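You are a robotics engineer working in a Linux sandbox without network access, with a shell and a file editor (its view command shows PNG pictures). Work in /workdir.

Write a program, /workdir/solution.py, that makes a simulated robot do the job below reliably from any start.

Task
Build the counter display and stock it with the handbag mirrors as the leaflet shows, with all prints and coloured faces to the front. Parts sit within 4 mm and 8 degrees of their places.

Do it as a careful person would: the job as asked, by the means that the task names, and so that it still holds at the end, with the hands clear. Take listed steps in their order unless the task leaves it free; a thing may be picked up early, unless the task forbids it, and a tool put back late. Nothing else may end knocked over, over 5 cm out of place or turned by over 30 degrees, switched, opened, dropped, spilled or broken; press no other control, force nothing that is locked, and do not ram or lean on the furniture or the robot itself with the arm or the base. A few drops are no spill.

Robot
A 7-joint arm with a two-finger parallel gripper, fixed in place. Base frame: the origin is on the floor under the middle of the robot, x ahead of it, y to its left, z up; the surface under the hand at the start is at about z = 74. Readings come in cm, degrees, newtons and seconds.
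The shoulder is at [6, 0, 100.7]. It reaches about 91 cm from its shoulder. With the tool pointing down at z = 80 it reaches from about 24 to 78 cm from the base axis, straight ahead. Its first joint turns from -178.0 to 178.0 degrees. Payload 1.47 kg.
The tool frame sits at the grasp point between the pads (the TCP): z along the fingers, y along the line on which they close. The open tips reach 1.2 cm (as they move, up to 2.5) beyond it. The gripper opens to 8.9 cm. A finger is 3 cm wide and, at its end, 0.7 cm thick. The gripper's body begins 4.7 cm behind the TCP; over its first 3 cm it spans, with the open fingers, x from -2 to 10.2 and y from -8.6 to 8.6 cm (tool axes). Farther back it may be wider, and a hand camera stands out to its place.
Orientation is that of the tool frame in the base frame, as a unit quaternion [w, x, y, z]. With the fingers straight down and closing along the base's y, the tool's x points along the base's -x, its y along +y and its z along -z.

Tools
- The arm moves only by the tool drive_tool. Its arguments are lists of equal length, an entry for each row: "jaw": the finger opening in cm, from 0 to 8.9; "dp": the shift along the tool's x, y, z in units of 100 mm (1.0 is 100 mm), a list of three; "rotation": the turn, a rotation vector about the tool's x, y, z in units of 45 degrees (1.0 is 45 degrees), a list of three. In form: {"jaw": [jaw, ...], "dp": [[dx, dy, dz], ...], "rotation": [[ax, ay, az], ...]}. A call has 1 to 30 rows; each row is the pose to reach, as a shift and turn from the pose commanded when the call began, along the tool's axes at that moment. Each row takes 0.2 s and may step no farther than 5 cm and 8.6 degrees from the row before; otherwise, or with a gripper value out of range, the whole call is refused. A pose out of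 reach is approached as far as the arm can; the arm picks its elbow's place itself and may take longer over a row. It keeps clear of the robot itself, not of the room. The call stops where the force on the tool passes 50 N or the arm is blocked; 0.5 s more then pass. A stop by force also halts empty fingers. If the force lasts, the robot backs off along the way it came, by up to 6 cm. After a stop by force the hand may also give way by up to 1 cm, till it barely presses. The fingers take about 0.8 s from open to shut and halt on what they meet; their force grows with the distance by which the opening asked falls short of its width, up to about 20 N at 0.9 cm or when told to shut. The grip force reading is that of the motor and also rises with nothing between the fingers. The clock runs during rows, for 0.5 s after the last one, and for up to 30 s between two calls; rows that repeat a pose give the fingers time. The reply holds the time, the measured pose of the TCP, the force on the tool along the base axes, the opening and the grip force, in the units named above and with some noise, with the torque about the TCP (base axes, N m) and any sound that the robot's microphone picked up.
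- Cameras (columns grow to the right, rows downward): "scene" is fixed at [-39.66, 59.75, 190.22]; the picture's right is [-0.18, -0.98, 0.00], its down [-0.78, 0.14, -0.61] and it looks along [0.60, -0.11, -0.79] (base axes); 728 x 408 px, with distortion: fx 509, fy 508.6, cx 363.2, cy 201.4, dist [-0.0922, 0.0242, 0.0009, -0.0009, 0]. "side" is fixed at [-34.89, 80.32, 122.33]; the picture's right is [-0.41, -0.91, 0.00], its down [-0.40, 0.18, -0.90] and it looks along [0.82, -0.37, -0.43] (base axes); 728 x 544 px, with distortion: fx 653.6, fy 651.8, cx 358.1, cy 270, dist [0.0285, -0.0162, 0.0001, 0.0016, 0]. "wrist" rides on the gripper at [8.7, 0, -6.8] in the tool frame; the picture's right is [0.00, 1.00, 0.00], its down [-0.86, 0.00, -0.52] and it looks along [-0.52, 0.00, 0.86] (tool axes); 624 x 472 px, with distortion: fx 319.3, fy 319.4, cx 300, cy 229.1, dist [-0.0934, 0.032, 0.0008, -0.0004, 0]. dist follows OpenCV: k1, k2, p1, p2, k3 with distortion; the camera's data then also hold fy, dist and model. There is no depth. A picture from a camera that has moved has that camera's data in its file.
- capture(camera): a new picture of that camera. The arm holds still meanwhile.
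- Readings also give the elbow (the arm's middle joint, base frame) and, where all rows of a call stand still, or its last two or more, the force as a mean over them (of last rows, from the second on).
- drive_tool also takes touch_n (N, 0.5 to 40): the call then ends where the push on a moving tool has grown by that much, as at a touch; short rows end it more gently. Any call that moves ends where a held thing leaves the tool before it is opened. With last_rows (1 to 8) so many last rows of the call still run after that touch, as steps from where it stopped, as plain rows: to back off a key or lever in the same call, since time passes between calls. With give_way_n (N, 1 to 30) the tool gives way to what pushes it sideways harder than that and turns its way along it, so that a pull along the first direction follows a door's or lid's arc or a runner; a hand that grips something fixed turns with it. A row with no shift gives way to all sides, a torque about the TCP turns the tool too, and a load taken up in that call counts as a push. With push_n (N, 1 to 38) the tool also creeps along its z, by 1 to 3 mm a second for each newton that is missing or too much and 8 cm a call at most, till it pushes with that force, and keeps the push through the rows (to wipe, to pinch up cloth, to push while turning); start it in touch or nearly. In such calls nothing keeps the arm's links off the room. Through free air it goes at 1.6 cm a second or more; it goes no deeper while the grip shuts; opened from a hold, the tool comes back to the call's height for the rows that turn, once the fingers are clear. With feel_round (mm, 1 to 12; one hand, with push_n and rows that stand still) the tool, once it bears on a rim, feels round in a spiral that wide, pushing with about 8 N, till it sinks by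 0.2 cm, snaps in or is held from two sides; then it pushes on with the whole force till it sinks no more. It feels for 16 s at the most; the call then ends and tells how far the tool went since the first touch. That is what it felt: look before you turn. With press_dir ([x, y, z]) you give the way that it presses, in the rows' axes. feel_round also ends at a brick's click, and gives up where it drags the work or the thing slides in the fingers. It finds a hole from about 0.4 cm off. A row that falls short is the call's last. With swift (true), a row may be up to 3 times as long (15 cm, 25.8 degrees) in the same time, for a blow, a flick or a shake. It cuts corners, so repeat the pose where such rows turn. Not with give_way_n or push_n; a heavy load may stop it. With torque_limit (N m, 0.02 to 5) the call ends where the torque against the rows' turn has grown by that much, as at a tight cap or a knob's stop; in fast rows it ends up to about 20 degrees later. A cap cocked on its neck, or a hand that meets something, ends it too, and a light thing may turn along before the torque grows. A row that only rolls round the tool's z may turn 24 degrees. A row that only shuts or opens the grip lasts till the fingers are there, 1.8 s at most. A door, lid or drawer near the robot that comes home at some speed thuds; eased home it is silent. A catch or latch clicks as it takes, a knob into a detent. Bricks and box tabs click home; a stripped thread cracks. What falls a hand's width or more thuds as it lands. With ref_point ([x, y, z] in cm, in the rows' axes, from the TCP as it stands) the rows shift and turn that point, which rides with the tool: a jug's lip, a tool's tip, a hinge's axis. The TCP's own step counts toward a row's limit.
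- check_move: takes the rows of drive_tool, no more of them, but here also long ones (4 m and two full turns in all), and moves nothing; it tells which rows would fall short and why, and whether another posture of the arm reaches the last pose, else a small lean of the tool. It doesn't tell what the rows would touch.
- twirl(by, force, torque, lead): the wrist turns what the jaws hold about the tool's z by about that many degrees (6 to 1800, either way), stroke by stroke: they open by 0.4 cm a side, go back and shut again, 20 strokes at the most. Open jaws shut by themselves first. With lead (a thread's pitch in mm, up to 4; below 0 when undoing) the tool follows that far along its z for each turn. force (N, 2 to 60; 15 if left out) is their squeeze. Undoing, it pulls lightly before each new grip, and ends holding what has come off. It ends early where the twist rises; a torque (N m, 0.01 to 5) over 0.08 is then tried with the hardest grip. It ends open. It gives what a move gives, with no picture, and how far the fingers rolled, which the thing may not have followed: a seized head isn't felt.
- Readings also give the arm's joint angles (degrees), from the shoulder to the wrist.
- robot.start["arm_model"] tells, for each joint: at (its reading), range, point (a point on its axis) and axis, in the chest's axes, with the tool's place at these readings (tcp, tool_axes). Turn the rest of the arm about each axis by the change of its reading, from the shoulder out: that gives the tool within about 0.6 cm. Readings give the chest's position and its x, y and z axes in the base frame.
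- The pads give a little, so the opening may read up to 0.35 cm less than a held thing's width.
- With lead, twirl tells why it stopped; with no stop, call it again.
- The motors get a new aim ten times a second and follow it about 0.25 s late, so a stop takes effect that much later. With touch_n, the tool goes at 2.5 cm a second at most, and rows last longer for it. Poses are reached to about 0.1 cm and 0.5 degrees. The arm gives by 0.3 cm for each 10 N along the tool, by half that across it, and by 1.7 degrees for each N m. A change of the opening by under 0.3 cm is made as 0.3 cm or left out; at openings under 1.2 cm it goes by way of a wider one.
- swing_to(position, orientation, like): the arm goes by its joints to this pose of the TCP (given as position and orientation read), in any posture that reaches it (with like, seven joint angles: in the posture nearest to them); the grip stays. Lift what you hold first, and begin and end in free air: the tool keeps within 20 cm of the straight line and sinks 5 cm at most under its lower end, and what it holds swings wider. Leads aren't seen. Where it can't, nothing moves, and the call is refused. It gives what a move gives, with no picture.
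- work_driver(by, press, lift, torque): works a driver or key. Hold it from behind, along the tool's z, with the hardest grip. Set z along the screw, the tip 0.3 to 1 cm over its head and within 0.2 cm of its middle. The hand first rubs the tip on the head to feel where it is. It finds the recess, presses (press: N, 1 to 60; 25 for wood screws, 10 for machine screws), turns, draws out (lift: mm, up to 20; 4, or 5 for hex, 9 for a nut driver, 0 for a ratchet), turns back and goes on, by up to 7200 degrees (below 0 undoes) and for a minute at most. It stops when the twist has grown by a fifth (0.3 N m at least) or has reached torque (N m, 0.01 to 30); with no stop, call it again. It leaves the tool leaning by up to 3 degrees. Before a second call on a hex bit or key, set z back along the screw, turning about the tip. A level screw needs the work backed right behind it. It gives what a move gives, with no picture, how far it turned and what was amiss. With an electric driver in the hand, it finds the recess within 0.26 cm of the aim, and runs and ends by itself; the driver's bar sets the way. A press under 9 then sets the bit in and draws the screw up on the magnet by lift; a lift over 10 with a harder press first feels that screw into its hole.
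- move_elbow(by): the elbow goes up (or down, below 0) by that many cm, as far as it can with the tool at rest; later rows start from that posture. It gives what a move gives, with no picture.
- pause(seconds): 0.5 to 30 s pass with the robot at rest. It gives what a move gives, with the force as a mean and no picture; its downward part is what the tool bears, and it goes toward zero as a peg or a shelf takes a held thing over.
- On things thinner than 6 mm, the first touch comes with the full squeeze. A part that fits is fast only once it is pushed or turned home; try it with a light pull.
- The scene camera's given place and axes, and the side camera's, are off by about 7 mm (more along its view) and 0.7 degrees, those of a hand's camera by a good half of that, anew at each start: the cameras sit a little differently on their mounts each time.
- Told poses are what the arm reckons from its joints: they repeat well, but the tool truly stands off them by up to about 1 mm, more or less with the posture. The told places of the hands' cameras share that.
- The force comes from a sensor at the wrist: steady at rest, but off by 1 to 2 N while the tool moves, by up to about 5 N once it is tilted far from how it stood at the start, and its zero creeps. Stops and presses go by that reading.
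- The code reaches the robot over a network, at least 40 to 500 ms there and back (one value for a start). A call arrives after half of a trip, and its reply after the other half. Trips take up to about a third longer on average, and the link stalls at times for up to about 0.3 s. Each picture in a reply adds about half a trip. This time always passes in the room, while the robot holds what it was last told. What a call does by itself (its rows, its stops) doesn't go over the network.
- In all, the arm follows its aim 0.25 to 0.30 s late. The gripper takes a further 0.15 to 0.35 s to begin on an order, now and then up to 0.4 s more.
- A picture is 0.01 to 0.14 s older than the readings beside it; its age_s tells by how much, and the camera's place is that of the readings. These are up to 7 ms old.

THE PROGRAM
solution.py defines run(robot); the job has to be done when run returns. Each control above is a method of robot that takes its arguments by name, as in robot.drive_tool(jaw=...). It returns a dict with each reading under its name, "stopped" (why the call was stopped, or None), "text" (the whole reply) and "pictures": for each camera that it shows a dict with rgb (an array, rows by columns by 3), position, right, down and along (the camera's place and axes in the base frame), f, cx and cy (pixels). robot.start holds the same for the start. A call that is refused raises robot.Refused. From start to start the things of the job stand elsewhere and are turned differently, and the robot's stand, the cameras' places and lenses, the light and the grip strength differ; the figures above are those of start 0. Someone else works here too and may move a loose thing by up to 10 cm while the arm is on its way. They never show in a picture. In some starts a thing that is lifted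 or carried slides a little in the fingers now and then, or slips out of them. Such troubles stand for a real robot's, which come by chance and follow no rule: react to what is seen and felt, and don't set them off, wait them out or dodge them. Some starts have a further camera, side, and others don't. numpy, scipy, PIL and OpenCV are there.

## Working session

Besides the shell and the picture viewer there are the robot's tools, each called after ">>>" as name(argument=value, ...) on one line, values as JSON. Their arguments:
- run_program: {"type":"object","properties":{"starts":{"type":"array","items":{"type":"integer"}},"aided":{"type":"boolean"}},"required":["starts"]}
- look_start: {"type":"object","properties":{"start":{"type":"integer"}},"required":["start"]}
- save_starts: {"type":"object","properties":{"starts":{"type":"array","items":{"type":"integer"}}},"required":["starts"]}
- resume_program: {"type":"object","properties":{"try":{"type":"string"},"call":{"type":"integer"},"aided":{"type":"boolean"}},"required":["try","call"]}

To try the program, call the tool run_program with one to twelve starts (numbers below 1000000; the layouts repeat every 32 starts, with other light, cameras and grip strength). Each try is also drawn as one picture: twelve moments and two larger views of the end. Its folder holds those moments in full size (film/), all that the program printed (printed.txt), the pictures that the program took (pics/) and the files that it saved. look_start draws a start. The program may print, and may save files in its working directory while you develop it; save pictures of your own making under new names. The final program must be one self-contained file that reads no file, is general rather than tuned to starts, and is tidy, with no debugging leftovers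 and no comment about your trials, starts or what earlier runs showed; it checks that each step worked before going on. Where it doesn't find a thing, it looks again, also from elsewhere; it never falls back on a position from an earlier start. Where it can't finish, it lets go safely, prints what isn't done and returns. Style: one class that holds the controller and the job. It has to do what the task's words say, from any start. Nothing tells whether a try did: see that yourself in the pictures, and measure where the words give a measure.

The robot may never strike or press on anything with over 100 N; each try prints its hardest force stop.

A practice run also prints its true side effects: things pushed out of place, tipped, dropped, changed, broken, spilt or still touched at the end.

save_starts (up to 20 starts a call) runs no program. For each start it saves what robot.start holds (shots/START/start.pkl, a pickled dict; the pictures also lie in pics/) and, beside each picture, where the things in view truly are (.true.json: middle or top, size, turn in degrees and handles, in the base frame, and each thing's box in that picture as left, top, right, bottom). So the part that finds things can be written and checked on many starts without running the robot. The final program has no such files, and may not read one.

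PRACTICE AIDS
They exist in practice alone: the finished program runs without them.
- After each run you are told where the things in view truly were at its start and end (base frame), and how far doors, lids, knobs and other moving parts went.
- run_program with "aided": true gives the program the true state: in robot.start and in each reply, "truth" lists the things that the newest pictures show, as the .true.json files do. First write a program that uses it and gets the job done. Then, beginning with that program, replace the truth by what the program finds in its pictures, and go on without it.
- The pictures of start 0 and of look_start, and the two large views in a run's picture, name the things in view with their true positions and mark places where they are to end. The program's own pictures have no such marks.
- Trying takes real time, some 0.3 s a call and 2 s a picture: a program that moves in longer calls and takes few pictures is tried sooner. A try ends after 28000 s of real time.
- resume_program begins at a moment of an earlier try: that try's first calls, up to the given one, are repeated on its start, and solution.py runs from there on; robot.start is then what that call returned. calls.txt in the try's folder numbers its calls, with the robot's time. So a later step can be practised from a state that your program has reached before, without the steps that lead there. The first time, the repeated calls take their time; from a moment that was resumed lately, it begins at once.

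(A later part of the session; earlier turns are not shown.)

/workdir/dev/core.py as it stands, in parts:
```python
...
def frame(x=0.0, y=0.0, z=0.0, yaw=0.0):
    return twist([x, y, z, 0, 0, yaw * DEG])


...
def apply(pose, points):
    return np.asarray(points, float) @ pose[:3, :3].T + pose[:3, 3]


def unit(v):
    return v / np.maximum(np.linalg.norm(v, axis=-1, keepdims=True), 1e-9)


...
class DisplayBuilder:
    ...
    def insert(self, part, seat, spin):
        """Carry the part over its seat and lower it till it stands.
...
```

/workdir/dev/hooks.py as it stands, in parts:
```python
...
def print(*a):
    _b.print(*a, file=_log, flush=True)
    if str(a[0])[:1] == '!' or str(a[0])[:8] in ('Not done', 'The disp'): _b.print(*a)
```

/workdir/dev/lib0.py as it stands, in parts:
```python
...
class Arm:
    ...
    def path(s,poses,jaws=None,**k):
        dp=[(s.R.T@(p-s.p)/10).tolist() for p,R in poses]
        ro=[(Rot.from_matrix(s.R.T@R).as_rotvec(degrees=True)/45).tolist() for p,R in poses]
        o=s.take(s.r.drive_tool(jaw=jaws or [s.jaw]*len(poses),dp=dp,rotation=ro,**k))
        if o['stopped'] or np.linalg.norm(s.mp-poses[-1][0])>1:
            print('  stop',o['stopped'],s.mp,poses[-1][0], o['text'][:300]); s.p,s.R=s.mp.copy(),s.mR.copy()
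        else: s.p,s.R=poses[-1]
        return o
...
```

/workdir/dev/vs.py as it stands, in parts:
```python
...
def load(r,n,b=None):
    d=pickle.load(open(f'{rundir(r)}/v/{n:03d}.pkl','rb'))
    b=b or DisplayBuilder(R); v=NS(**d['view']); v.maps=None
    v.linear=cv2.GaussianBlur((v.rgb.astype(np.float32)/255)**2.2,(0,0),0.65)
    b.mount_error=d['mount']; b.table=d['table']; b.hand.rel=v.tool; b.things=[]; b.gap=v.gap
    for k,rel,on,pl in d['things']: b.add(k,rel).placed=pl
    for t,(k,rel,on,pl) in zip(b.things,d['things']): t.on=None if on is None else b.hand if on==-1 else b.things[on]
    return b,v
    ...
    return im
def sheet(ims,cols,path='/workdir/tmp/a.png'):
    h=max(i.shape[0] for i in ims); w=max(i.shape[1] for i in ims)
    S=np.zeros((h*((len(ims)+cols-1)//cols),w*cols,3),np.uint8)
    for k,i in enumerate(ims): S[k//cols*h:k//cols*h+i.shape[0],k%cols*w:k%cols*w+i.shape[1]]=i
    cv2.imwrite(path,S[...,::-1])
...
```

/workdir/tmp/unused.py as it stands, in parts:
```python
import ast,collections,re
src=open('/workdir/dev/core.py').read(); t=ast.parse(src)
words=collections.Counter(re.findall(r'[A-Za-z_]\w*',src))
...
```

>>> run_program(starts=[124,125,126,127,128,129,130,131,132,133,134,135])

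```text
start 124: the program ran to its end; ended at 799 s after 495 calls; force stops 0; side effects: none; picture: runs/027_start124/film.png
truly, at the start (base frame, cm): display base middle [44.1, 4.2, 75.0], turned -92.0 degrees; stepped side middle [62.6, 35.5, 80.4], turned -93.0 degrees; sign post middle [61.9, 41.1, 84.3], turned 87.0 degrees; stepped side middle [62.3, 30.6, 80.4], turned -93.0 degrees; sign post middle [66.9, 44.0, 84.3], turned 87.0 degrees; slotted step middle [31.9, -27.0, 74.9], turned -84.0 degrees; slotted step middle [40.4, -24.7, 74.9], turned -90.0 degrees; slotted step middle [46.5, -25.2, 74.9], turned -92.0 degrees; header sign middle [65.4, -23.3, 76.7], turned 90.0 degrees; price ticket middle [53.3, -23.4, 76.5], turned -84.0 degrees; handbag mirror middle [33.8, 45.2, 77.6], turned -81.0 degrees; handbag mirror middle [38.0, 45.8, 77.6], turned -81.0 degrees; handbag mirror middle [42.1, 46.5, 77.6], turned -81.0 degrees; handbag mirror middle [39.1, 38.4, 77.6], turned -81.0 degrees; handbag mirror middle [43.3, 39.1, 77.6], turned -81.0 degrees; handbag mirror middle [35.0, 37.8, 77.6], turned -81.0 degrees
truly, at the end (base frame, cm): display base middle [44.1, 4.2, 75.0], turned -92.0 degrees; stepped side middle [43.6, -6.9, 80.1], turned -92.0 degrees; sign post middle [52.5, 12.4, 84.4], turned -122.0 degrees; stepped side middle [44.5, 15.5, 80.1], turned -92.0 degrees; sign post middle [51.7, -4.5, 84.4], turned -2.0 degrees; slotted step middle [39.9, 4.4, 79.0], turned -92.0 degrees; slotted step middle [44.2, 4.3, 82.0], turned 88.0 degrees; slotted step middle [48.3, 4.1, 85.0], turned -92.0 degrees; header sign middle [52.1, 4.0, 93.9], turned -92.0 degrees; price ticket middle [36.0, 4.5, 76.8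], turned -92.0 degrees; handbag mirror middle [48.3, 4.1, 87.7], turned -92.0 degrees; handbag mirror middle [48.0, -2.5, 87.7], turned -92.0 degrees; handbag mirror middle [48.6, 10.8, 87.7], turned -92.0 degrees; handbag mirror middle [44.4, 11.0, 84.7], turned -91.0 degrees; handbag mirror middle [44.1, 4.3, 84.7], turned -92.0 degrees; handbag mirror middle [43.9, -2.3, 84.7], turned -92.0 degrees
The display is built and stocked.

start 125: the program ran to its end; ended at 977 s after 565 calls; force stops 0; side effects: none; picture: runs/027_start125/film.png
truly, at the start (base frame, cm): display base middle [36.5, 46.2, 75.0], turned -49.0 degrees; stepped side middle [21.9, 66.6, 80.4], turned -47.0 degrees; sign post middle [17.4, 69.9, 84.3], turned 133.0 degrees; stepped side middle [25.3, 62.9, 80.4], turned -47.0 degrees; sign post middle [18.8, 75.5, 84.3], turned 133.0 degrees; slotted step middle [42.8, 4.0, 74.9], turned -45.0 degrees; slotted step middle [53.4, 9.1, 74.9], turned -42.0 degrees; slotted step middle [57.4, 15.8, 74.9], turned -47.0 degrees; header sign middle [68.3, 29.8, 76.7], turned -41.0 degrees; price ticket middle [55.6, 27.5, 76.5], turned -45.0 degrees; handbag mirror middle [-6.1, 58.9, 77.6], turned -49.0 degrees; handbag mirror middle [-2.9, 61.7, 77.6], turned -49.0 degrees; handbag mirror middle [0.3, 64.4, 77.6], turned -49.0 degrees; handbag mirror middle [2.0, 56.0, 77.6], turned -49.0 degrees; handbag mirror middle [5.2, 58.7, 77.6], turned -49.0 degrees; handbag mirror middle [-1.2, 53.2, 77.6], turned -49.0 degrees
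truly, at the end (base frame, cm): display base middle [36.5, 46.2, 75.0], turned -49.0 degrees; stepped side middle [44.0, 37.9, 80.1], turned -49.0 degrees; sign post middle [37.0, 57.9, 84.4], turned -108.0 degrees; stepped side middle [29.1, 54.6, 80.1], turned -49.0 degrees; sign post middle [48.1, 45.1, 84.4], turned 132.0 degrees; slotted step middle [33.4, 43.5, 79.0], turned -49.0 degrees; slotted step middle [36.6, 46.3, 82.0], turned 131.0 degrees; slotted step middle [39.8, 49.1, 85.0], turned -49.0 degrees; header sign middle [42.5, 51.6, 93.9], turned -49.0 degrees; price ticket middle [30.4, 40.8, 76.8], turned -48.0 degrees; handbag mirror middle [41.2, 41.2, 84.7], turned -49.0 degrees; handbag mirror middle [44.2, 44.1, 87.7], turned -49.0 degrees; handbag mirror middle [37.9, 38.5, 81.7], turned -49.0 degrees; handbag mirror middle [33.4, 43.6, 81.7], turned -49.0 degrees; handbag mirror middle [36.6, 46.2, 84.7], turned -48.0 degrees; handbag mirror middle [29.0, 48.6, 81.7], turned -49.0 degrees
Blue mirror of the top row: the blue slipped out of the fingers.
Pink mirror of the bottom row: the pink slipped out of the fingers.
The display is built and stocked.

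start 126: the program ran to its end; ended at 1133 s after 612 calls; force stops 0; side effects: none; picture: runs/027_start126/film.png
truly, at the start (base frame, cm): display base middle [47.5, -11.0, 75.0], turned 92.0 degrees; stepped side middle [55.4, 15.0, 80.4], turned -105.0 degrees; sign post middle [55.8, 20.6, 84.3], turned 75.0 degrees; stepped side middle [54.1, 10.1, 80.4], turned -105.0 degrees; sign post middle [61.3, 22.4, 84.3], turned 75.0 degrees; slotted step middle [26.8, -44.0, 74.9], turned -81.0 degrees; slotted step middle [34.8, -39.5, 74.9], turned -92.0 degrees; slotted step middle [41.4, -44.3, 74.9], turned -85.0 degrees; header sign middle [61.0, -34.5, 76.7], turned -85.0 degrees; price ticket middle [48.4, -40.5, 76.5], turned -91.0 degrees; handbag mirror middle [26.6, 24.2, 77.6], turned -88.0 degrees; handbag mirror middle [30.8, 24.4, 77.6], turned -88.0 degrees; handbag mirror middle [35.0, 24.5, 77.6], turned -88.0 degrees; handbag mirror middle [31.1, 16.9, 77.6], turned -88.0 degrees; handbag mirror middle [35.2, 17.0, 77.6], turned -88.0 degrees; handbag mirror middle [26.9, 16.7, 77.6], turned -88.0 degrees
truly, at the end (base frame, cm): display base middle [47.5, -11.0, 75.0], turned 92.0 degrees; stepped side middle [47.1, 0.1, 80.1], turned 92.0 degrees; sign post middle [39.9, -19.8, 84.4], turned 3.0 degrees; stepped side middle [48.0, -22.3, 80.1], turned 92.0 degrees; sign post middle [39.2, -2.9, 84.4], turned -87.0 degrees; slotted step middle [43.4, -11.3, 85.0], turned 92.0 degrees; slotted step middle [47.6, -11.0, 82.0], turned -88.0 degrees; slotted step middle [51.8, -11.0, 79.0], turned -88.0 degrees; header sign middle [39.6, -11.4, 93.9], turned 92.0 degrees; price ticket middle [55.7, -10.7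, 76.8], turned 92.0 degrees; handbag mirror middle [43.5, -11.4, 87.7], turned 92.0 degrees; handbag mirror middle [43.2, -4.7, 87.7], turned 93.0 degrees; handbag mirror middle [43.7, -18.1, 87.7], turned 92.0 degrees; handbag mirror middle [47.9, -17.8, 84.7], turned 92.0 degrees; handbag mirror middle [47.7, -11.1, 84.7], turned 92.0 degrees; handbag mirror middle [47.4, -4.3, 84.7], turned 92.0 degrees
Top step: the step slipped out of the fingers.
Pink mirror of the top row: the pink slipped out of the fingers.
The display is built and stocked.

start 127: the program ran to its end; ended at 797 s after 500 calls; force stops 0; side effects: none; picture: runs/027_start127/film.png
truly, at the start (base frame, cm): display base middle [45.2, 35.0, 75.0], turned 131.0 degrees; stepped side middle [32.1, 59.2, 80.4], turned -24.0 degrees; sign post middle [26.6, 60.5, 84.3], turned 156.0 degrees; stepped side middle [36.6, 57.2, 80.4], turned -24.0 degrees; sign post middle [25.7, 66.2, 84.3], turned 156.0 degrees; slotted step middle [55.8, -4.3, 74.9], turned -40.0 degrees; slotted step middle [60.0, 2.2, 74.9], turned -39.0 degrees; slotted step middle [65.2, 9.3, 74.9], turned -48.0 degrees; header sign middle [76.7, 24.7, 76.7], turned 138.0 degrees; price ticket middle [66.4, 17.3, 76.5], turned -43.0 degrees; handbag mirror middle [8.4, 49.5, 77.6], turned -51.0 degrees; handbag mirror middle [11.6, 52.2, 77.6], turned -51.0 degrees; handbag mirror middle [14.9, 54.8, 77.6], turned -51.0 degrees; handbag mirror middle [16.4, 46.4, 77.6], turned -51.0 degrees; handbag mirror middle [19.6, 49.0, 77.6], turned -51.0 degrees; handbag mirror middle [13.1, 43.7, 77.6], turned -51.0 degrees
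truly, at the end (base frame, cm): display base middle [45.2, 35.0, 75.0], turned 131.0 degrees; stepped side middle [37.9, 43.4, 80.1], turned 131.0 degrees; sign post middle [33.6, 36.1, 84.4], turned -49.0 degrees; stepped side middle [52.6, 26.6, 80.1], turned 131.0 degrees; sign post middle [44.8, 23.3, 84.4], turned -18.0 degrees; slotted step middle [48.4, 37.7, 79.0], turned -49.0 degrees; slotted step middle [45.3, 35.1, 82.0], turned 131.0 degrees; slotted step middle [42.1, 32.2, 85.0], turned -49.0 degrees; header sign middle [39.3, 29.7, 93.9], turned 131.0 degrees; price ticket middle [51.5, 40.4, 76.8], turned 131.0 degrees; handbag mirror middle [40.9, 40.1, 84.7], turned 131.0 degrees; handbag mirror middle [49.7, 30.0, 84.7], turned 131.0 degrees; handbag mirror middle [45.3, 35.1, 84.7], turned 131.0 degrees; handbag mirror middle [37.7, 37.2, 87.7], turned 132.0 degrees; handbag mirror middle [46.6, 27.2, 87.7], turned 131.0 degrees; handbag mirror middle [52.8, 32.6, 81.7], turned 131.0 degrees
The display is built and stocked.

start 128: the program ran to its end; ended at 1470 s after 797 calls; force stops 0; side effects: none; picture: runs/027_start128/film.png
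truly, at the start (base frame, cm): display base middle [44.2, 38.5, 75.0], turned 113.0 degrees; stepped side middle [27.4, 66.3, 80.4], turned -57.0 degrees; sign post middle [23.5, 70.3, 84.3], turned 123.0 degrees; stepped side middle [30.1, 62.1, 80.4], turned -57.0 degrees; sign post middle [25.8, 75.6, 84.3], turned 123.0 degrees; slotted step middle [57.4, 1.3, 74.9], turned 149.0 degrees; slotted step middle [59.6, 10.8, 74.9], turned -47.0 degrees; slotted step middle [65.3, 16.7, 74.9], turned -45.0 degrees; header sign middle [73.3, 25.8, 77.2], turned -51.0 degrees; price ticket middle [69.6, 22.9, 76.5], turned -51.0 degrees; handbag mirror middle [5.8, 56.4, 77.6], turned -42.0 degrees; handbag mirror middle [8.6, 59.5, 77.6], turned -42.0 degrees; handbag mirror middle [11.4, 62.7, 77.6], turned -42.0 degrees; handbag mirror middle [14.1, 54.5, 77.6], turned -42.0 degrees; handbag mirror middle [17.0, 57.6, 77.6], turned -42.0 degrees; handbag mirror middle [11.3, 51.4, 77.6], turned -42.0 degrees
truly, at the end (base frame, cm): display base middle [44.2, 38.5, 75.0], turned 113.0 degrees; stepped side middle [39.8, 48.8, 80.1], turned 113.0 degrees; sign post middle [40.1, 27.5, 84.4], turned 83.0 degrees; stepped side middle [48.5, 28.2, 80.1], turned 113.0 degrees; sign post middle [33.5, 43.2, 84.4], turned -82.0 degrees; slotted step middle [44.1, 38.5, 82.0], turned -67.0 degrees; slotted step middle [47.9, 40.1, 79.0], turned -67.0 degrees; slotted step middle [40.3, 36.8, 85.0], turned 113.0 degrees; header sign middle [36.8, 35.3, 93.9], turned 113.0 degrees; price ticket middle [51.7, 41.7, 76.8], turned 113.0 degrees; handbag mirror middle [40.3, 36.8, 87.7], turned 113.0 degrees; handbag mirror middle [37.6, 43.0, 87.7], turned 113.0 degrees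; handbag mirror middle [43.0, 30.7, 87.7], turned 113.0 degrees; handbag mirror middle [46.6, 32.2, 84.7], turned 113.0 degrees; handbag mirror middle [44.1, 38.5, 84.7], turned 113.0 degrees; handbag mirror middle [41.4, 44.6, 84.7], turned 113.0 degrees
Top step: the step slipped out of the fingers.
Top step: the step is not where it was.
Right post: the post does not go in.
Right post: the post is not in its place.
Yellow mirror of the bottom row: the yellow slipped out of the fingers.
The display is built and stocked.

start 129: the program ran to its end; ended at 857 s after 510 calls; force stops 0; side effects: none; picture: runs/027_start129/film.png
truly, at the start (base frame, cm): display base middle [37.9, 40.0, 75.0], turned 36.0 degrees; stepped side middle [24.2, 67.0, 80.4], turned -46.0 degrees; sign post middle [19.6, 70.2, 84.3], turned 134.0 degrees; stepped side middle [27.7, 63.4, 80.4], turned -46.0 degrees; sign post middle [20.9, 75.8, 84.3], turned 134.0 degrees; slotted step middle [50.2, 9.9, 74.9], turned -46.0 degrees; slotted step middle [54.5, 14.9, 74.9], turned -44.0 degrees; slotted step middle [61.7, 19.5, 74.9], turned -50.0 degrees; header sign middle [64.6, 41.9, 76.7], turned 141.0 degrees; price ticket middle [69.0, 22.2, 76.5], turned -48.0 degrees; handbag mirror middle [3.0, 56.6, 77.6], turned -37.0 degrees; handbag mirror middle [5.5, 60.0, 77.6], turned -37.0 degrees; handbag mirror middle [8.1, 63.3, 77.6], turned -37.0 degrees; handbag mirror middle [11.5, 55.4, 77.6], turned -37.0 degrees; handbag mirror middle [14.0, 58.8, 77.6], turned -37.0 degrees; handbag mirror middle [9.0, 52.1, 77.6], turned -37.0 degrees
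truly, at the end (base frame, cm): display base middle [37.9, 40.0, 75.0], turned 36.0 degrees; stepped side middle [47.0, 46.6, 80.1], turned 36.0 degrees; sign post middle [26.4, 41.5, 84.4], turned 31.0 degrees; stepped side middle [29.0, 33.4, 80.1], turned 36.0 degrees; sign post middle [40.1, 51.5, 84.4], turned 66.0 degrees; slotted step middle [38.0, 40.0, 82.0], turned 36.0 degrees; slotted step middle [40.5, 36.7, 79.0], turned 36.0 degrees; slotted step middle [35.6, 43.4, 85.0], turned -144.0 degrees; header sign middle [33.3, 46.5, 93.9], turned 36.0 degrees; price ticket middle [42.8, 33.4, 76.8], turned 37.0 degrees; handbag mirror middle [43.6, 44.0, 84.7], turned 36.0 degrees; handbag mirror middle [41.0, 47.5, 87.7], turned 37.0 degrees; handbag mirror middle [30.3, 39.4, 87.7], turned 36.0 degrees; handbag mirror middle [32.6, 36.2, 84.7], turned 36.0 degrees; handbag mirror middle [38.1, 40.1, 84.7], turned 36.0 degrees; handbag mirror middle [35.7, 43.4, 87.7], turned 36.0 degrees
The display is built and stocked.

start 130: the program ran to its end; ended at 917 s after 556 calls; force stops 0; side effects: none; picture: runs/027_start130/film.png
truly, at the start (base frame, cm): display base middle [42.9, 32.9, 75.0], turned 54.0 degrees; stepped side middle [31.2, 58.5, 80.4], turned -78.0 degrees; sign post middle [29.1, 63.6, 84.3], turned 102.0 degrees; stepped side middle [32.3, 53.6, 80.4], turned -78.0 degrees; sign post middle [33.1, 67.8, 84.3], turned 102.0 degrees; slotted step middle [63.6, -4.9, 74.9], turned -35.0 degrees; slotted step middle [49.1, 15.7, 74.9], turned 50.0 degrees; slotted step middle [67.2, 3.8, 74.9], turned -48.0 degrees; header sign middle [81.4, 24.5, 76.7], turned 131.0 degrees; price ticket middle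 [70.9, 13.5, 76.5], turned -49.0 degrees; handbag mirror middle [6.3, 47.2, 77.6], turned -39.0 degrees; handbag mirror middle [9.0, 50.5, 77.6], turned -39.0 degrees; handbag mirror middle [11.6, 53.7, 77.6], turned -39.0 degrees; handbag mirror middle [14.8, 45.7, 77.6], turned -39.0 degrees; handbag mirror middle [17.4, 48.9, 77.6], turned -39.0 degrees; handbag mirror middle [12.1, 42.5, 77.6], turned -39.0 degrees
truly, at the end (base frame, cm): display base middle [42.9, 32.9, 75.0], turned 54.0 degrees; stepped side middle [49.5, 41.9, 80.1], turned 54.0 degrees; sign post middle [31.4, 30.7, 84.4], turned -36.0 degrees; stepped side middle [36.3, 23.8, 80.1], turned 54.0 degrees; sign post middle [41.5, 44.4, 84.4], turned 24.0 degrees; slotted step middle [46.4, 30.4, 79.0], turned -126.0 degrees; slotted step middle [39.6, 35.4, 85.0], turned 54.0 degrees; slotted step middle [43.0, 32.8, 82.0], turned 54.0 degrees; header sign middle [36.5, 37.6, 93.9], turned 54.0 degrees; price ticket middle [49.5, 28.0, 76.8], turned 54.0 degrees; handbag mirror middle [39.7, 35.4, 87.7], turned 54.0 degrees; handbag mirror middle [43.7, 40.9, 87.7], turned 54.0 degrees; handbag mirror middle [35.8, 30.0, 87.7], turned 54.0 degrees; handbag mirror middle [39.1, 27.5, 84.7], turned 54.0 degrees; handbag mirror middle [43.1, 32.9, 84.7], turned 54.0 degrees; handbag mirror middle [47.0, 38.3, 84.7], turned 54.0 degrees
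The display is built and stocked.

start 131: the program ran to its end; ended at 1200 s after 547 calls; force stops 0; side effects: none; picture: runs/027_start131/film.png
truly, at the start (base frame, cm): display base middle [41.2, -14.9, 75.0], turned -91.0 degrees; stepped side middle [56.9, 16.3, 80.4], turned -72.0 degrees; sign post middle [54.3, 21.2, 84.3], turned 108.0 degrees; stepped side middle [58.5, 11.5, 80.4], turned -72.0 degrees; sign post middle [57.9, 25.7, 84.3], turned 108.0 degrees; slotted step middle [28.6, -43.2, 74.9], turned 92.0 degrees; slotted step middle [34.8, -44.5, 74.9], turned -92.0 degrees; slotted step middle [40.9, -50.6, 74.9], turned 88.0 degrees; header sign middle [57.5, -11.5, 76.7], turned -96.0 degrees; price ticket middle [50.7, -46.3, 76.5], turned -94.0 degrees; handbag mirror middle [29.9, 22.7, 77.6], turned -93.0 degrees; handbag mirror middle [34.1, 22.4, 77.6], turned -93.0 degrees; handbag mirror middle [38.3, 22.2, 77.6], turned -93.0 degrees; handbag mirror middle [33.7, 14.9, 77.6], turned -93.0 degrees; handbag mirror middle [37.9, 14.7, 77.6], turned -93.0 degrees; handbag mirror middle [29.5, 15.2, 77.6], turned -93.0 degrees
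truly, at the end (base frame, cm): display base middle [41.2, -14.9, 75.0], turned -91.0 degrees; stepped side middle [41.1, -26.1, 80.1], turned -91.0 degrees; sign post middle [49.1, -23.6, 84.4], turned -61.0 degrees; stepped side middle [41.5, -3.7, 80.1], turned -91.0 degrees; sign post middle [49.4, -6.5, 84.4], turned -151.0 degrees; slotted step middle [45.6, -15.0, 85.0], turned -91.0 degrees; slotted step middle [41.4, -14.9, 82.0], turned -91.0 degrees; slotted step middle [37.2, -14.8, 79.0], turned 89.0 degrees; header sign middle [49.3, -15.0, 93.9], turned -91.0 degrees; price ticket middle [33.1, -14.8, 76.8], turned -91.0 degrees; handbag mirror middle [45.6, -15.0, 87.7], turned -91.0 degrees; handbag mirror middle [45.5, -21.7, 87.7], turned -91.0 degrees; handbag mirror middle [45.7, -8.4, 87.7], turned -91.0 degrees; handbag mirror middle [41.5, -8.3, 84.7], turned -91.0 degrees; handbag mirror middle [41.4, -15.0, 84.7], turned -91.0 degrees; handbag mirror middle [41.3, -21.7, 84.7], turned -91.0 degrees
The display is built and stocked.

start 132: the program ran to its end; ended at 1238 s after 706 calls; force stops 0; side effects: none; picture: runs/027_start132/film.png
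truly, at the start (base frame, cm): display base middle [44.0, 29.6, 75.0], turned -49.0 degrees; stepped side middle [29.9, 59.6, 80.4], turned -35.0 degrees; sign post middle [24.8, 61.9, 84.3], turned 145.0 degrees; stepped side middle [34.1, 56.7, 80.4], turned -35.0 degrees; sign post middle [24.9, 67.6, 84.3], turned 145.0 degrees; slotted step middle [49.5, 2.9, 74.9], turned -44.0 degrees; slotted step middle [65.6, -3.1, 74.9], turned -40.0 degrees; slotted step middle [66.2, 9.0, 74.9], turned -45.0 degrees; header sign middle [77.8, 26.8, 76.7], turned -53.0 degrees; price ticket middle [70.0, 14.8, 76.5], turned -45.0 degrees; handbag mirror middle [7.4, 44.8, 77.6], turned -43.0 degrees; handbag mirror middle [10.3, 47.9, 77.6], turned -43.0 degrees; handbag mirror middle [13.2, 51.0, 77.6], turned -43.0 degrees; handbag mirror middle [15.8, 42.8, 77.6], turned -43.0 degrees; handbag mirror middle [18.7, 45.8, 77.6], turned -43.0 degrees; handbag mirror middle [12.9, 39.7, 77.6], turned -43.0 degrees
truly, at the end (base frame, cm): display base middle [44.0, 29.6, 75.0], turned -49.0 degrees; stepped side middle [51.4, 21.1, 80.1], turned -49.0 degrees; sign post middle [44.5, 41.2, 84.4], turned 153.0 degrees; stepped side middle [36.7, 38.0, 80.1], turned -49.0 degrees; sign post middle [55.6, 28.3, 84.4], turned -19.0 degrees; slotted step middle [40.9, 26.8, 79.0], turned 131.0 degrees; slotted step middle [44.1, 29.5, 82.0], turned 131.0 degrees; slotted step middle [47.2, 32.4, 85.0], turned -49.0 degrees; header sign middle [50.1, 34.7, 93.9], turned -49.0 degrees; price ticket middle [37.8, 24.2, 76.8], turned -49.0 degrees; handbag mirror middle [47.3, 32.3, 87.7], turned -49.0 degrees; handbag mirror middle [51.7, 27.3, 87.7], turned -49.0 degrees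; handbag mirror middle [42.8, 37.4, 87.7], turned -49.0 degrees; handbag mirror middle [39.7, 34.6, 84.7], turned -50.0 degrees; handbag mirror middle [44.1, 29.5, 84.7], turned -49.0 degrees; handbag mirror middle [48.5, 24.5, 84.7], turned -49.0 degrees
Left side: the side slipped out of the fingers.
Bottom step: the step is not where it was.
Price ticket: the ticket slipped out of the fingers.
The display is built and stocked.

start 133: the program ran to its end; ended at 853 s after 497 calls; force stops 0; side effects: none; picture: runs/027_start133/film.png
truly, at the start (base frame, cm): display base middle [40.6, -10.7, 75.0], turned 89.0 degrees; stepped side middle [55.9, 16.2, 80.4], turned -92.0 degrees; sign post middle [55.1, 21.8, 84.3], turned 88.0 degrees; stepped side middle [55.7, 11.2, 80.4], turned -92.0 degrees; sign post middle [60.0, 24.8, 84.3], turned 88.0 degrees; slotted step middle [31.9, -40.8, 74.9], turned -90.0 degrees; slotted step middle [38.9, -43.0, 74.9], turned -89.0 degrees; slotted step middle [46.1, -43.5, 74.9], turned -94.0 degrees; header sign middle [70.7, -41.1, 76.7], turned -95.0 degrees; price ticket middle [53.6, -40.1, 76.5], turned -90.0 degrees; handbag mirror middle [35.9, 27.5, 77.6], turned -95.0 degrees; handbag mirror middle [40.1, 27.1, 77.6], turned -95.0 degrees; handbag mirror middle [44.2, 26.7, 77.6], turned -95.0 degrees; handbag mirror middle [39.3, 19.6, 77.6], turned -95.0 degrees; handbag mirror middle [43.5, 19.2, 77.6], turned -95.0 degrees; handbag mirror middle [35.2, 20.0, 77.6], turned -95.0 degrees
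truly, at the end (base frame, cm): display base middle [40.6, -10.7, 75.0], turned 89.0 degrees; stepped side middle [40.8, 0.5, 80.1], turned 89.0 degrees; sign post middle [32.3, -19.1, 84.4], turned 119.0 degrees; stepped side middle [40.3, -21.9, 80.1], turned 89.0 degrees; sign post middle [32.8, -2.1, 84.4], turned -151.0 degrees; slotted step middle [36.3, -10.7, 85.0], turned -91.0 degrees; slotted step middle [44.7, -10.9, 79.0], turned 89.0 degrees; slotted step middle [40.6, -10.7, 82.0], turned -92.0 degrees; header sign middle [32.5, -10.5, 93.9], turned 89.0 degrees; price ticket middle [48.7, -10.9, 76.8], turned 89.0 degrees; handbag mirror middle [40.7, -4.0, 84.7], turned 89.0 degrees; handbag mirror middle [36.5, -4.0, 87.7], turned 89.0 degrees; handbag mirror middle [36.2, -17.4, 87.7], turned 89.0 degrees; handbag mirror middle [40.3, -17.4, 84.7], turned 89.0 degrees; handbag mirror middle [40.6, -10.8, 84.7], turned 89.0 degrees; handbag mirror middle [36.4, -10.6, 87.7], turned 89.0 degrees
The display is built and stocked.

start 134: the program ran to its end; ended at 893 s after 506 calls; force stops 0; side effects: none; picture: runs/027_start134/film.png
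truly, at the start (base frame, cm): display base middle [51.8, -9.3, 75.0], turned -171.0 degrees; stepped side middle [59.5, 18.1, 80.4], turned -59.0 degrees; sign post middle [55.8, 22.2, 84.3], turned 121.0 degrees; stepped side middle [62.0, 13.8, 80.4], turned -59.0 degrees; sign post middle [58.2, 27.5, 84.3], turned 121.0 degrees; slotted step middle [31.9, -51.2, 74.9], turned 100.0 degrees; slotted step middle [40.9, -39.7, 74.9], turned -91.0 degrees; slotted step middle [47.4, -41.0, 74.9], turned -91.0 degrees; header sign middle [67.0, -49.6, 76.7], turned 107.0 degrees; price ticket middle [53.5, -39.1, 76.5], turned -92.0 degrees; handbag mirror middle [31.5, 27.8, 77.6], turned -88.0 degrees; handbag mirror middle [35.7, 27.9, 77.6], turned -88.0 degrees; handbag mirror middle [39.9, 28.1, 77.6], turned -88.0 degrees; handbag mirror middle [36.0, 20.4, 77.6], turned -88.0 degrees; handbag mirror middle [40.2, 20.6, 77.6], turned -88.0 degrees; handbag mirror middle [31.8, 20.3, 77.6], turned -88.0 degrees
truly, at the end (base frame, cm): display base middle [51.8, -9.3, 75.0], turned -171.0 degrees; stepped side middle [40.8, -11.0, 80.1], turned -171.0 degrees; sign post middle [44.7, -18.5, 84.4], turned 9.0 degrees; stepped side middle [62.9, -7.6, 80.1], turned -171.0 degrees; sign post middle [61.4, -16.0, 84.4], turned 0.0 degrees; slotted step middle [51.9, -9.3, 82.0], turned -171.0 degrees; slotted step middle [51.2, -5.1, 79.0], turned -171.0 degrees; slotted step middle [52.4, -13.4, 85.0], turned -171.0 degrees; header sign middle [53.1, -17.2, 93.9], turned -171.0 degrees; price ticket middle [50.6, -1.2, 76.8], turned -171.0 degrees; handbag mirror middle [52.4, -13.3, 87.7], turned -171.0 degrees; handbag mirror middle [45.8, -14.5, 87.7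], turned -171.0 degrees; handbag mirror middle [59.1, -12.3, 87.7], turned -171.0 degrees; handbag mirror middle [58.5, -8.3, 84.7], turned -171.0 degrees; handbag mirror middle [51.9, -9.3, 84.7], turned -171.0 degrees; handbag mirror middle [45.2, -10.2, 84.7], turned -171.0 degrees
The display is built and stocked.

start 135: the program ran to its end; ended at 864 s after 517 calls; force stops 0; side effects: none; picture: runs/027_start135/film.png
truly, at the start (base frame, cm): display base middle [49.9, -10.3, 75.0], turned -84.0 degrees; stepped side middle [61.1, 20.6, 80.4], turned -58.0 degrees; sign post middle [57.4, 24.7, 84.3], turned 122.0 degrees; stepped side middle [63.8, 16.3, 80.4], turned -58.0 degrees; sign post middle [59.7, 29.9, 84.3], turned 122.0 degrees; slotted step middle [33.5, -36.5, 74.9], turned -91.0 degrees; slotted step middle [39.8, -39.5, 74.9], turned -92.0 degrees; slotted step middle [46.1, -39.1, 74.9], turned -91.0 degrees; header sign middle [67.4, -50.5, 76.7], turned 86.0 degrees; price ticket middle [53.0, -38.9, 76.5], turned -90.0 degrees; handbag mirror middle [33.1, 29.4, 77.6], turned -80.0 degrees; handbag mirror middle [37.2, 30.1, 77.6], turned -80.0 degrees; handbag mirror middle [41.3, 30.9, 77.6], turned -80.0 degrees; handbag mirror middle [38.5, 22.7, 77.6], turned -80.0 degrees; handbag mirror middle [42.7, 23.5, 77.6], turned -80.0 degrees; handbag mirror middle [34.4, 22.0, 77.6], turned -80.0 degrees
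truly, at the end (base frame, cm): display base middle [49.9, -10.3, 75.0], turned -84.0 degrees; stepped side middle [50.9, -21.5, 80.1], turned -84.0 degrees; sign post middle [58.7, -17.9, 84.4], turned 97.0 degrees; stepped side middle [48.7, 0.8, 80.1], turned -84.0 degrees; sign post middle [57.0, -1.0, 84.4], turned 96.0 degrees; slotted step middle [54.0, -9.9, 85.0], turned -84.0 degrees; slotted step middle [45.6, -10.7, 79.0], turned -84.0 degrees; slotted step middle [49.8, -10.3, 82.0], turned -84.0 degrees; header sign middle [57.9, -9.5, 93.9], turned -84.0 degrees; price ticket middle [41.7, -11.1, 76.8], turned -84.0 degrees; handbag mirror middle [54.0, -9.9, 87.7], turned -84.0 degrees; handbag mirror middle [54.7, -16.6, 87.7], turned -85.0 degrees; handbag mirror middle [53.3, -3.2, 87.7], turned -86.0 degrees; handbag mirror middle [49.2, -3.7, 84.7], turned -84.0 degrees; handbag mirror middle [49.8, -10.3, 84.7], turned -84.0 degrees; handbag mirror middle [50.5, -17.0, 84.7], turned -84.0 degrees
The display is built and stocked.
```

```bash
cd /workdir && ls runs/027_start128 runs/027_start128/film; ls runs/027_start128/pics | tail -8; python3 -c "
from PIL import Image; import glob
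for f in sorted(glob.glob('runs/027_start128/film/*'))[-3:]+['runs/027_start128/film.png']: print(f, Image.open(f).size)"; head -c 600 runs/027_start128/calls.txt
```

```text
runs/027_start128:
calls.txt
film
film.png
pics
printed.txt
solution.py

runs/027_start128/film:
00_0s.png
01_47s.png
02_99s.png
03_142s.png
04_222s.png
05_325s.png
06_512s.png
07_706s.png
08_877s.png
09_1028s.png
10_1266s.png
11_1470s.png
847_wrist.json
847_wrist.png
850_wrist.json
850_wrist.png
853_wrist.json
853_wrist.png
856_wrist.json
856_wrist.png
runs/027_start128/film/09_1028s.png (640, 400)
runs/027_start128/film/10_1266s.png (640, 400)
runs/027_start128/film/11_1470s.png (640, 400)
runs/027_start128/film.png (1280, 1000)
1 1.9 s drive_tool
2 3.9 s swing_to
3 5.6 s swing_to
4 7.6 s swing_to
5 8.6 s drive_tool
6 8.7 s capture
7 11.4 s drive_tool
8 11.6 s capture
9 13.2 s swing_to
10 14.3 s drive_tool
11 14.4 s capture
12 17.1 s drive_tool
13 17.2 s capture
14 18.9 s swing_to
15 20.0 s drive_tool
16 20.1 s capture
17 22.8 s drive_tool
18 22.9 s capture
19 42.4 s swing_to
20 44.2 s drive_tool
21 44.3 s capture
22 46.4 s swing_to
23 47.4 s drive_tool
24 47.5 s capture
25 50.6 s swing_to
26 51.6 s drive_tool
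27 51.7 s capture
28 53.5 s swing_to
29 54.5 s drive_tool
30 54.6 s capture
31 60.4 s drive_tool
32 60.5 s ca
```

View /workdir/runs/027_start128/film.png

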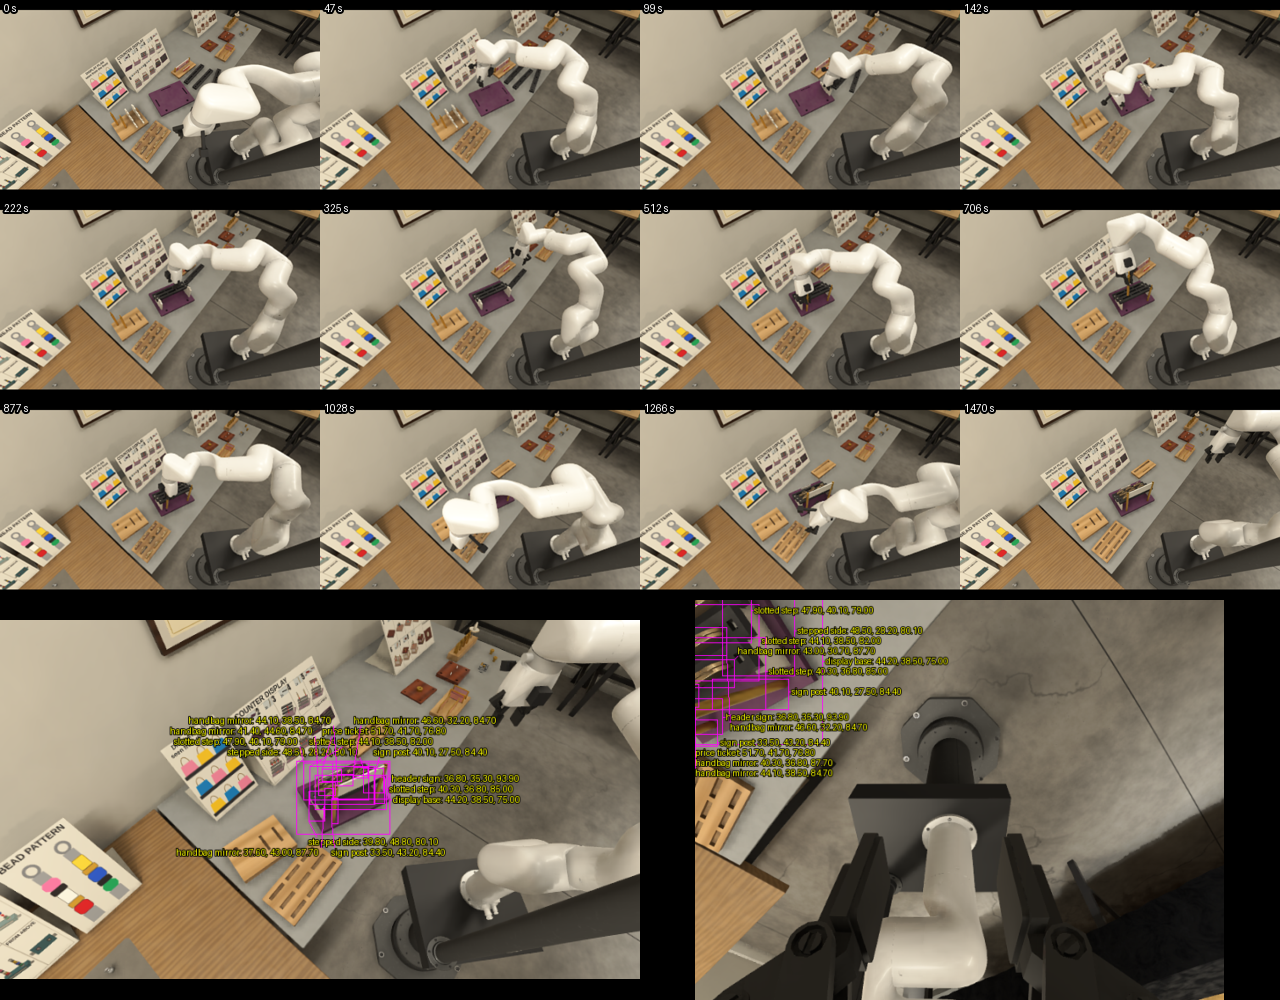

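```bash
cd /workdir && cat runs/027_start128/pics/856_wrist.json | head -c 700; cat > dev/fronts.py <<'EOF'
"""fronts.py RUN 'start:x,y,yaw ...' : rectified front views of the finished display from the last wrist pictures"""
import sys,glob,json,numpy as np,cv2
sys.path.insert(0,'/workdir/dev')
from core import frame,apply,inv,unit
ims=[]
for item in sys.argv[2].split():
    st,rest=item.split(':'); x,y,yaw=map(float,rest.split(','))
    d=glob.glob(f'/workdir/runs/{sys.argv[1]}_start{st}')[0]; B=frame(x,y,74,yaw)
    fs=sorted(glob.glob(d+'/pics/*_wrist.json'),key=lambda f:int(f.split('/')[-1].split('_')[0]))[-4:]
    c=apply(B,[0,0,11])
    def score(f):
        j=json.load(open(f)); return unit(np.array(j['position'])-c)@(-B[:3,1])
    f=max(fs,key=score); j=json.load(open(f)); im=cv2.imread(f[:-4]+'png')
    p=np.array(j['position']); R=np.array([j['right'],j['down'],j['along']])
    z=unit(c-p); xr=unit(np.cross(z,[0,0,1.])); yd=np.cross(z,xr)
    u,v=np.meshgrid(np.arange(420)-210,np.arange(330)-165); F=11.5*np.linalg.norm(c-p)
    ray=(u[...,None]*xr+v[...,None]*yd+F*z)@R.T
    a,b=ray[...,0]/ray[...,2],ray[...,1]/ray[...,2]; r=a*a+b*b; k=j['dist']; g=1+k[0]*r+k[1]*r*r
    o=cv2.remap(im,(a*g*j['f']+j['cx']).astype('f4'),(b*g*j['fy']+j['cy']).astype('f4'),cv2.INTER_CUBIC)
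    o=(255*(o/255.)**.75).astype('u1'); cv2.putText(o,st,(5,20),0,.7,(0,0,255),2); ims.append(o)
while len(ims)%3: ims.append(0*ims[0])
cv2.imwrite('/workdir/tmp/a.png',np.vstack([np.hstack(ims[i:i+3]) for i in range(0,len(ims),3)]))
EOF
python3 dev/fronts.py 027 "124:44.1,4.2,-92 125:36.5,46.2,-49 126:47.5,-11,92 127:45.2,35,131 128:44.2,38.5,113 129:37.9,40,36 130:42.9,32.9,54 131:41.2,-14.9,-91 132:44,29.6,-49 133:40.6,-10.7,89 134:51.8,-9.3,-171 135:49.9,-10.3,-84"
```

```text
{"position": [37.35, 23.95, 110.75], "right": [-0.9098, 0.415, -0.0008], "down": [0.3585, 0.7869, 0.5023], "along": [0.2091, 0.4567, -0.8647], "f": 319.3, "cx": 300.0, "cy": 229.1, "fy": 319.4, "dist": [-0.0934, 0.032, 0.0008, -0.0004, 0], "model": "radial", "age_s": 0.101}
```

View /workdir/tmp/a.png

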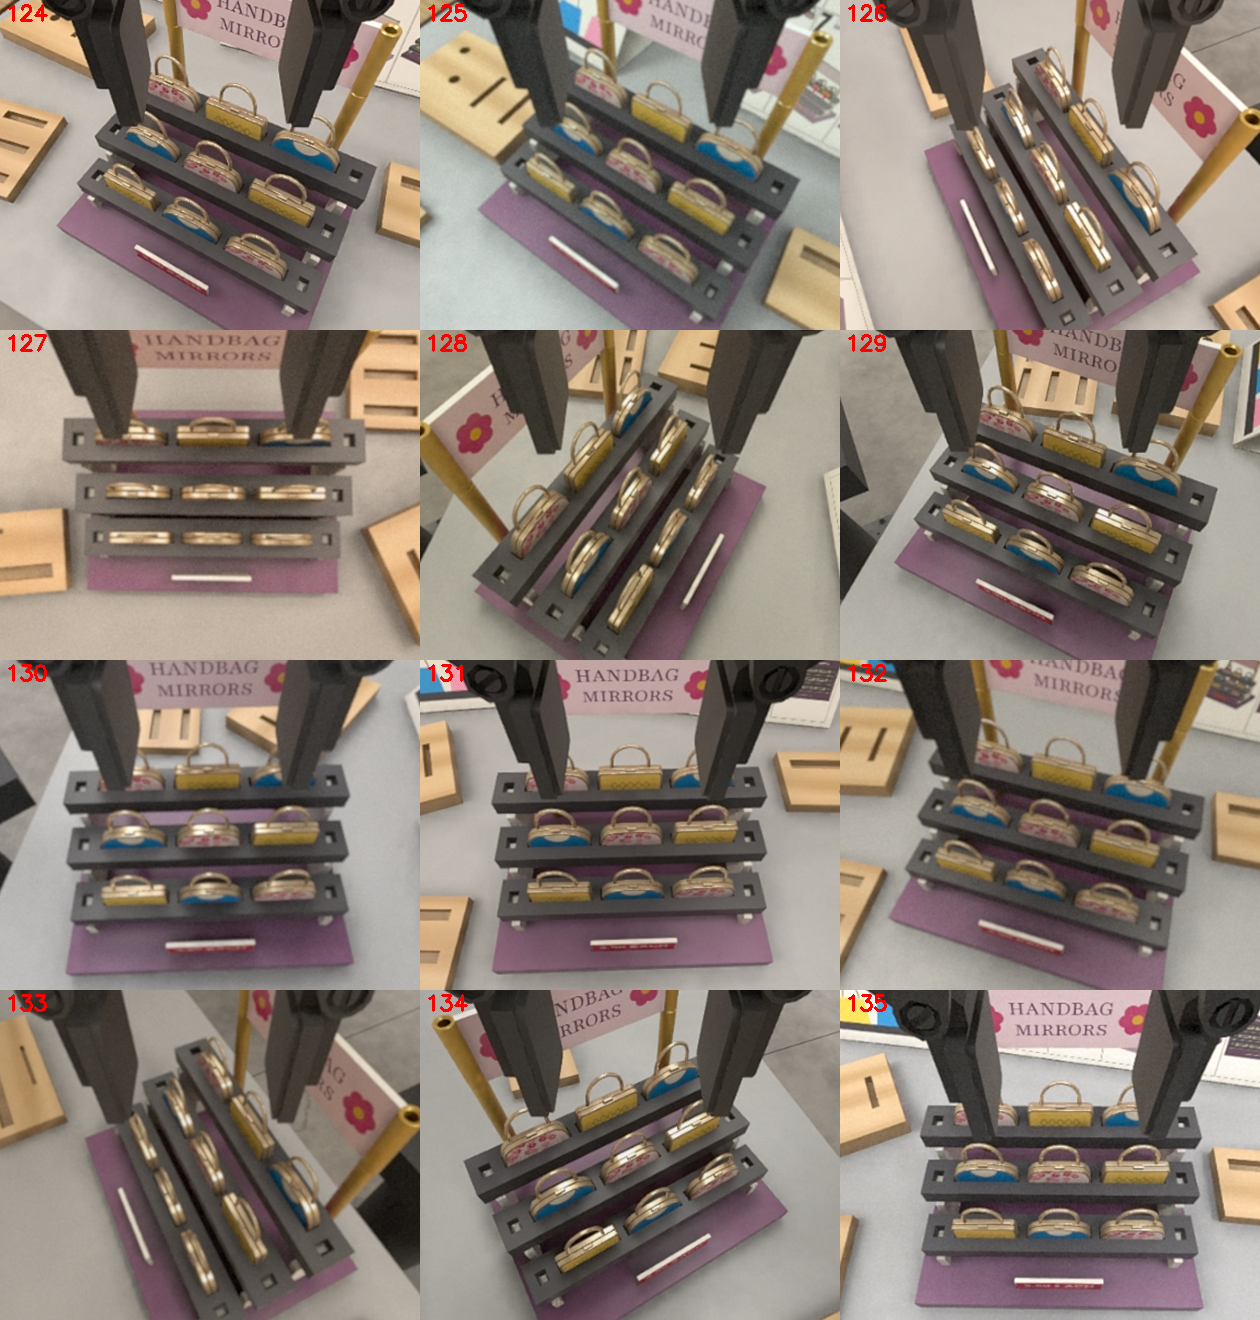

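```bash
cd /workdir && cat > dev/last.py <<'EOF'
import sys,glob,cv2,numpy as np
ims=[]
for st in sys.argv[2].split():
    d=glob.glob(f'/workdir/runs/{sys.argv[1]}_start{st}')[0]
    fs=sorted(glob.glob(d+'/pics/*_wrist.png'),key=lambda f:int(f.split('/')[-1].split('_')[0]))
    for k in eval(sys.argv[3]):
        im=cv2.imread(fs[k]); im=(255*(im/255.)**.8).astype('u1'); cv2.putText(im,st+' '+fs[k].split('/')[-1][:3],(5,20),0,.7,(0,0,255),2)
        sc=float(sys.argv[5]) if len(sys.argv)>5 else 1
        ims.append(cv2.resize(im,None,fx=sc,fy=sc,interpolation=cv2.INTER_AREA))
c=int(sys.argv[4])
while len(ims)%c: ims.append(0*ims[0])
cv2.imwrite('/workdir/tmp/a.png',np.vstack([np.hstack(ims[i:i+c]) for i in range(0,len(ims),c)]))
EOF
python3 dev/last.py 027 "126 127 128 133" "[-5]" 2; awk '$2>440 && $2<860 && $4!="drive_tool"' runs/027_start128/calls.txt | awk '{printf "%s:%s:%s ", $1,$2,substr($4,1,2)}'; ls runs/027_start128/pics/*.png | sed 's/.*\///;s/_wrist.png//' | tr '\n' ' '
```

```text
247:441.6:ca 251:446.3:ca 253:450.6:sw 254:452.3:sw 256:454.3:ca 259:457.8:ca 264:467.8:ca 267:472.3:sw 268:473.8:sw 270:475.4:ca 273:479.8:ca 277:484.3:ca 279:489.3:sw 280:491.2:sw 281:492.8:sw 282:494.5:sw 284:496.4:ca 287:499.4:ca 290:502.8:ca 295:513.8:ca 300:524.7:ca 304:534.5:ca 308:544.0:ca 312:553.6:ca 316:563.1:ca 320:572.7:ca 324:582.2:ca 329:593.1:ca 334:603.9:ca 339:614.5:ca 344:625.4:ca 349:636.0:ca 354:646.7:ca 359:657.5:ca 364:668.3:ca 369:679.2:ca 374:690.0:ca 380:709.1:sw 382:710.9:ca 385:714.4:ca 390:725.6:ca 395:736.8:ca 400:748.0:ca 405:759.5:ca 410:771.0:ca 415:782.4:ca 420:793.5:ca 425:805.1:ca 428:812.1:pa 429:815.9:sw 431:817.0:ca 433:822.6:sw 435:824.2:ca 437:835.0:sw 439:836.2:ca 440:839.4:sw 441:842.5:sw 443:843.6:ca 446:855.4:ca 449:859.8:ca 000_scene.png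 000_side.png 000 007 010 013 016 019 022 026 030 033 037 040 042 047 054 057 062 068 072 078 085 089 094 099 102 108 113 116 121 125 129 135 140 144 148 154 158 163 170 174 178 185 188 191 194 198 201 204 209 215 219 226 229 232 236 240 243 246 250 255 258 262 268 271 276 283 286 290 295 298 304 310 313 318 327 330 333 339 344 348 353 357 361 366 370 375 381 386 391 397 402 407 413 418 423 432 435 440 445 451 456 461 466 472 477 483 487 492 496 499 502 506 511 515 520 526 529 533 538 541 547 552 555 559 564 567 574 579 582 586 590 593 599 605 608 612 616 619 625 630 633 638 642 645 651 656 659 663 667 671 676 681 684 688 692 695 700 706 709 713 717 720 726 731 734 743 747 750 753 756 759 763 768 772 775 780 784 787 793 798 801 805 809 812 819 824 827 831 835 838 843 847 850 853 856 
```

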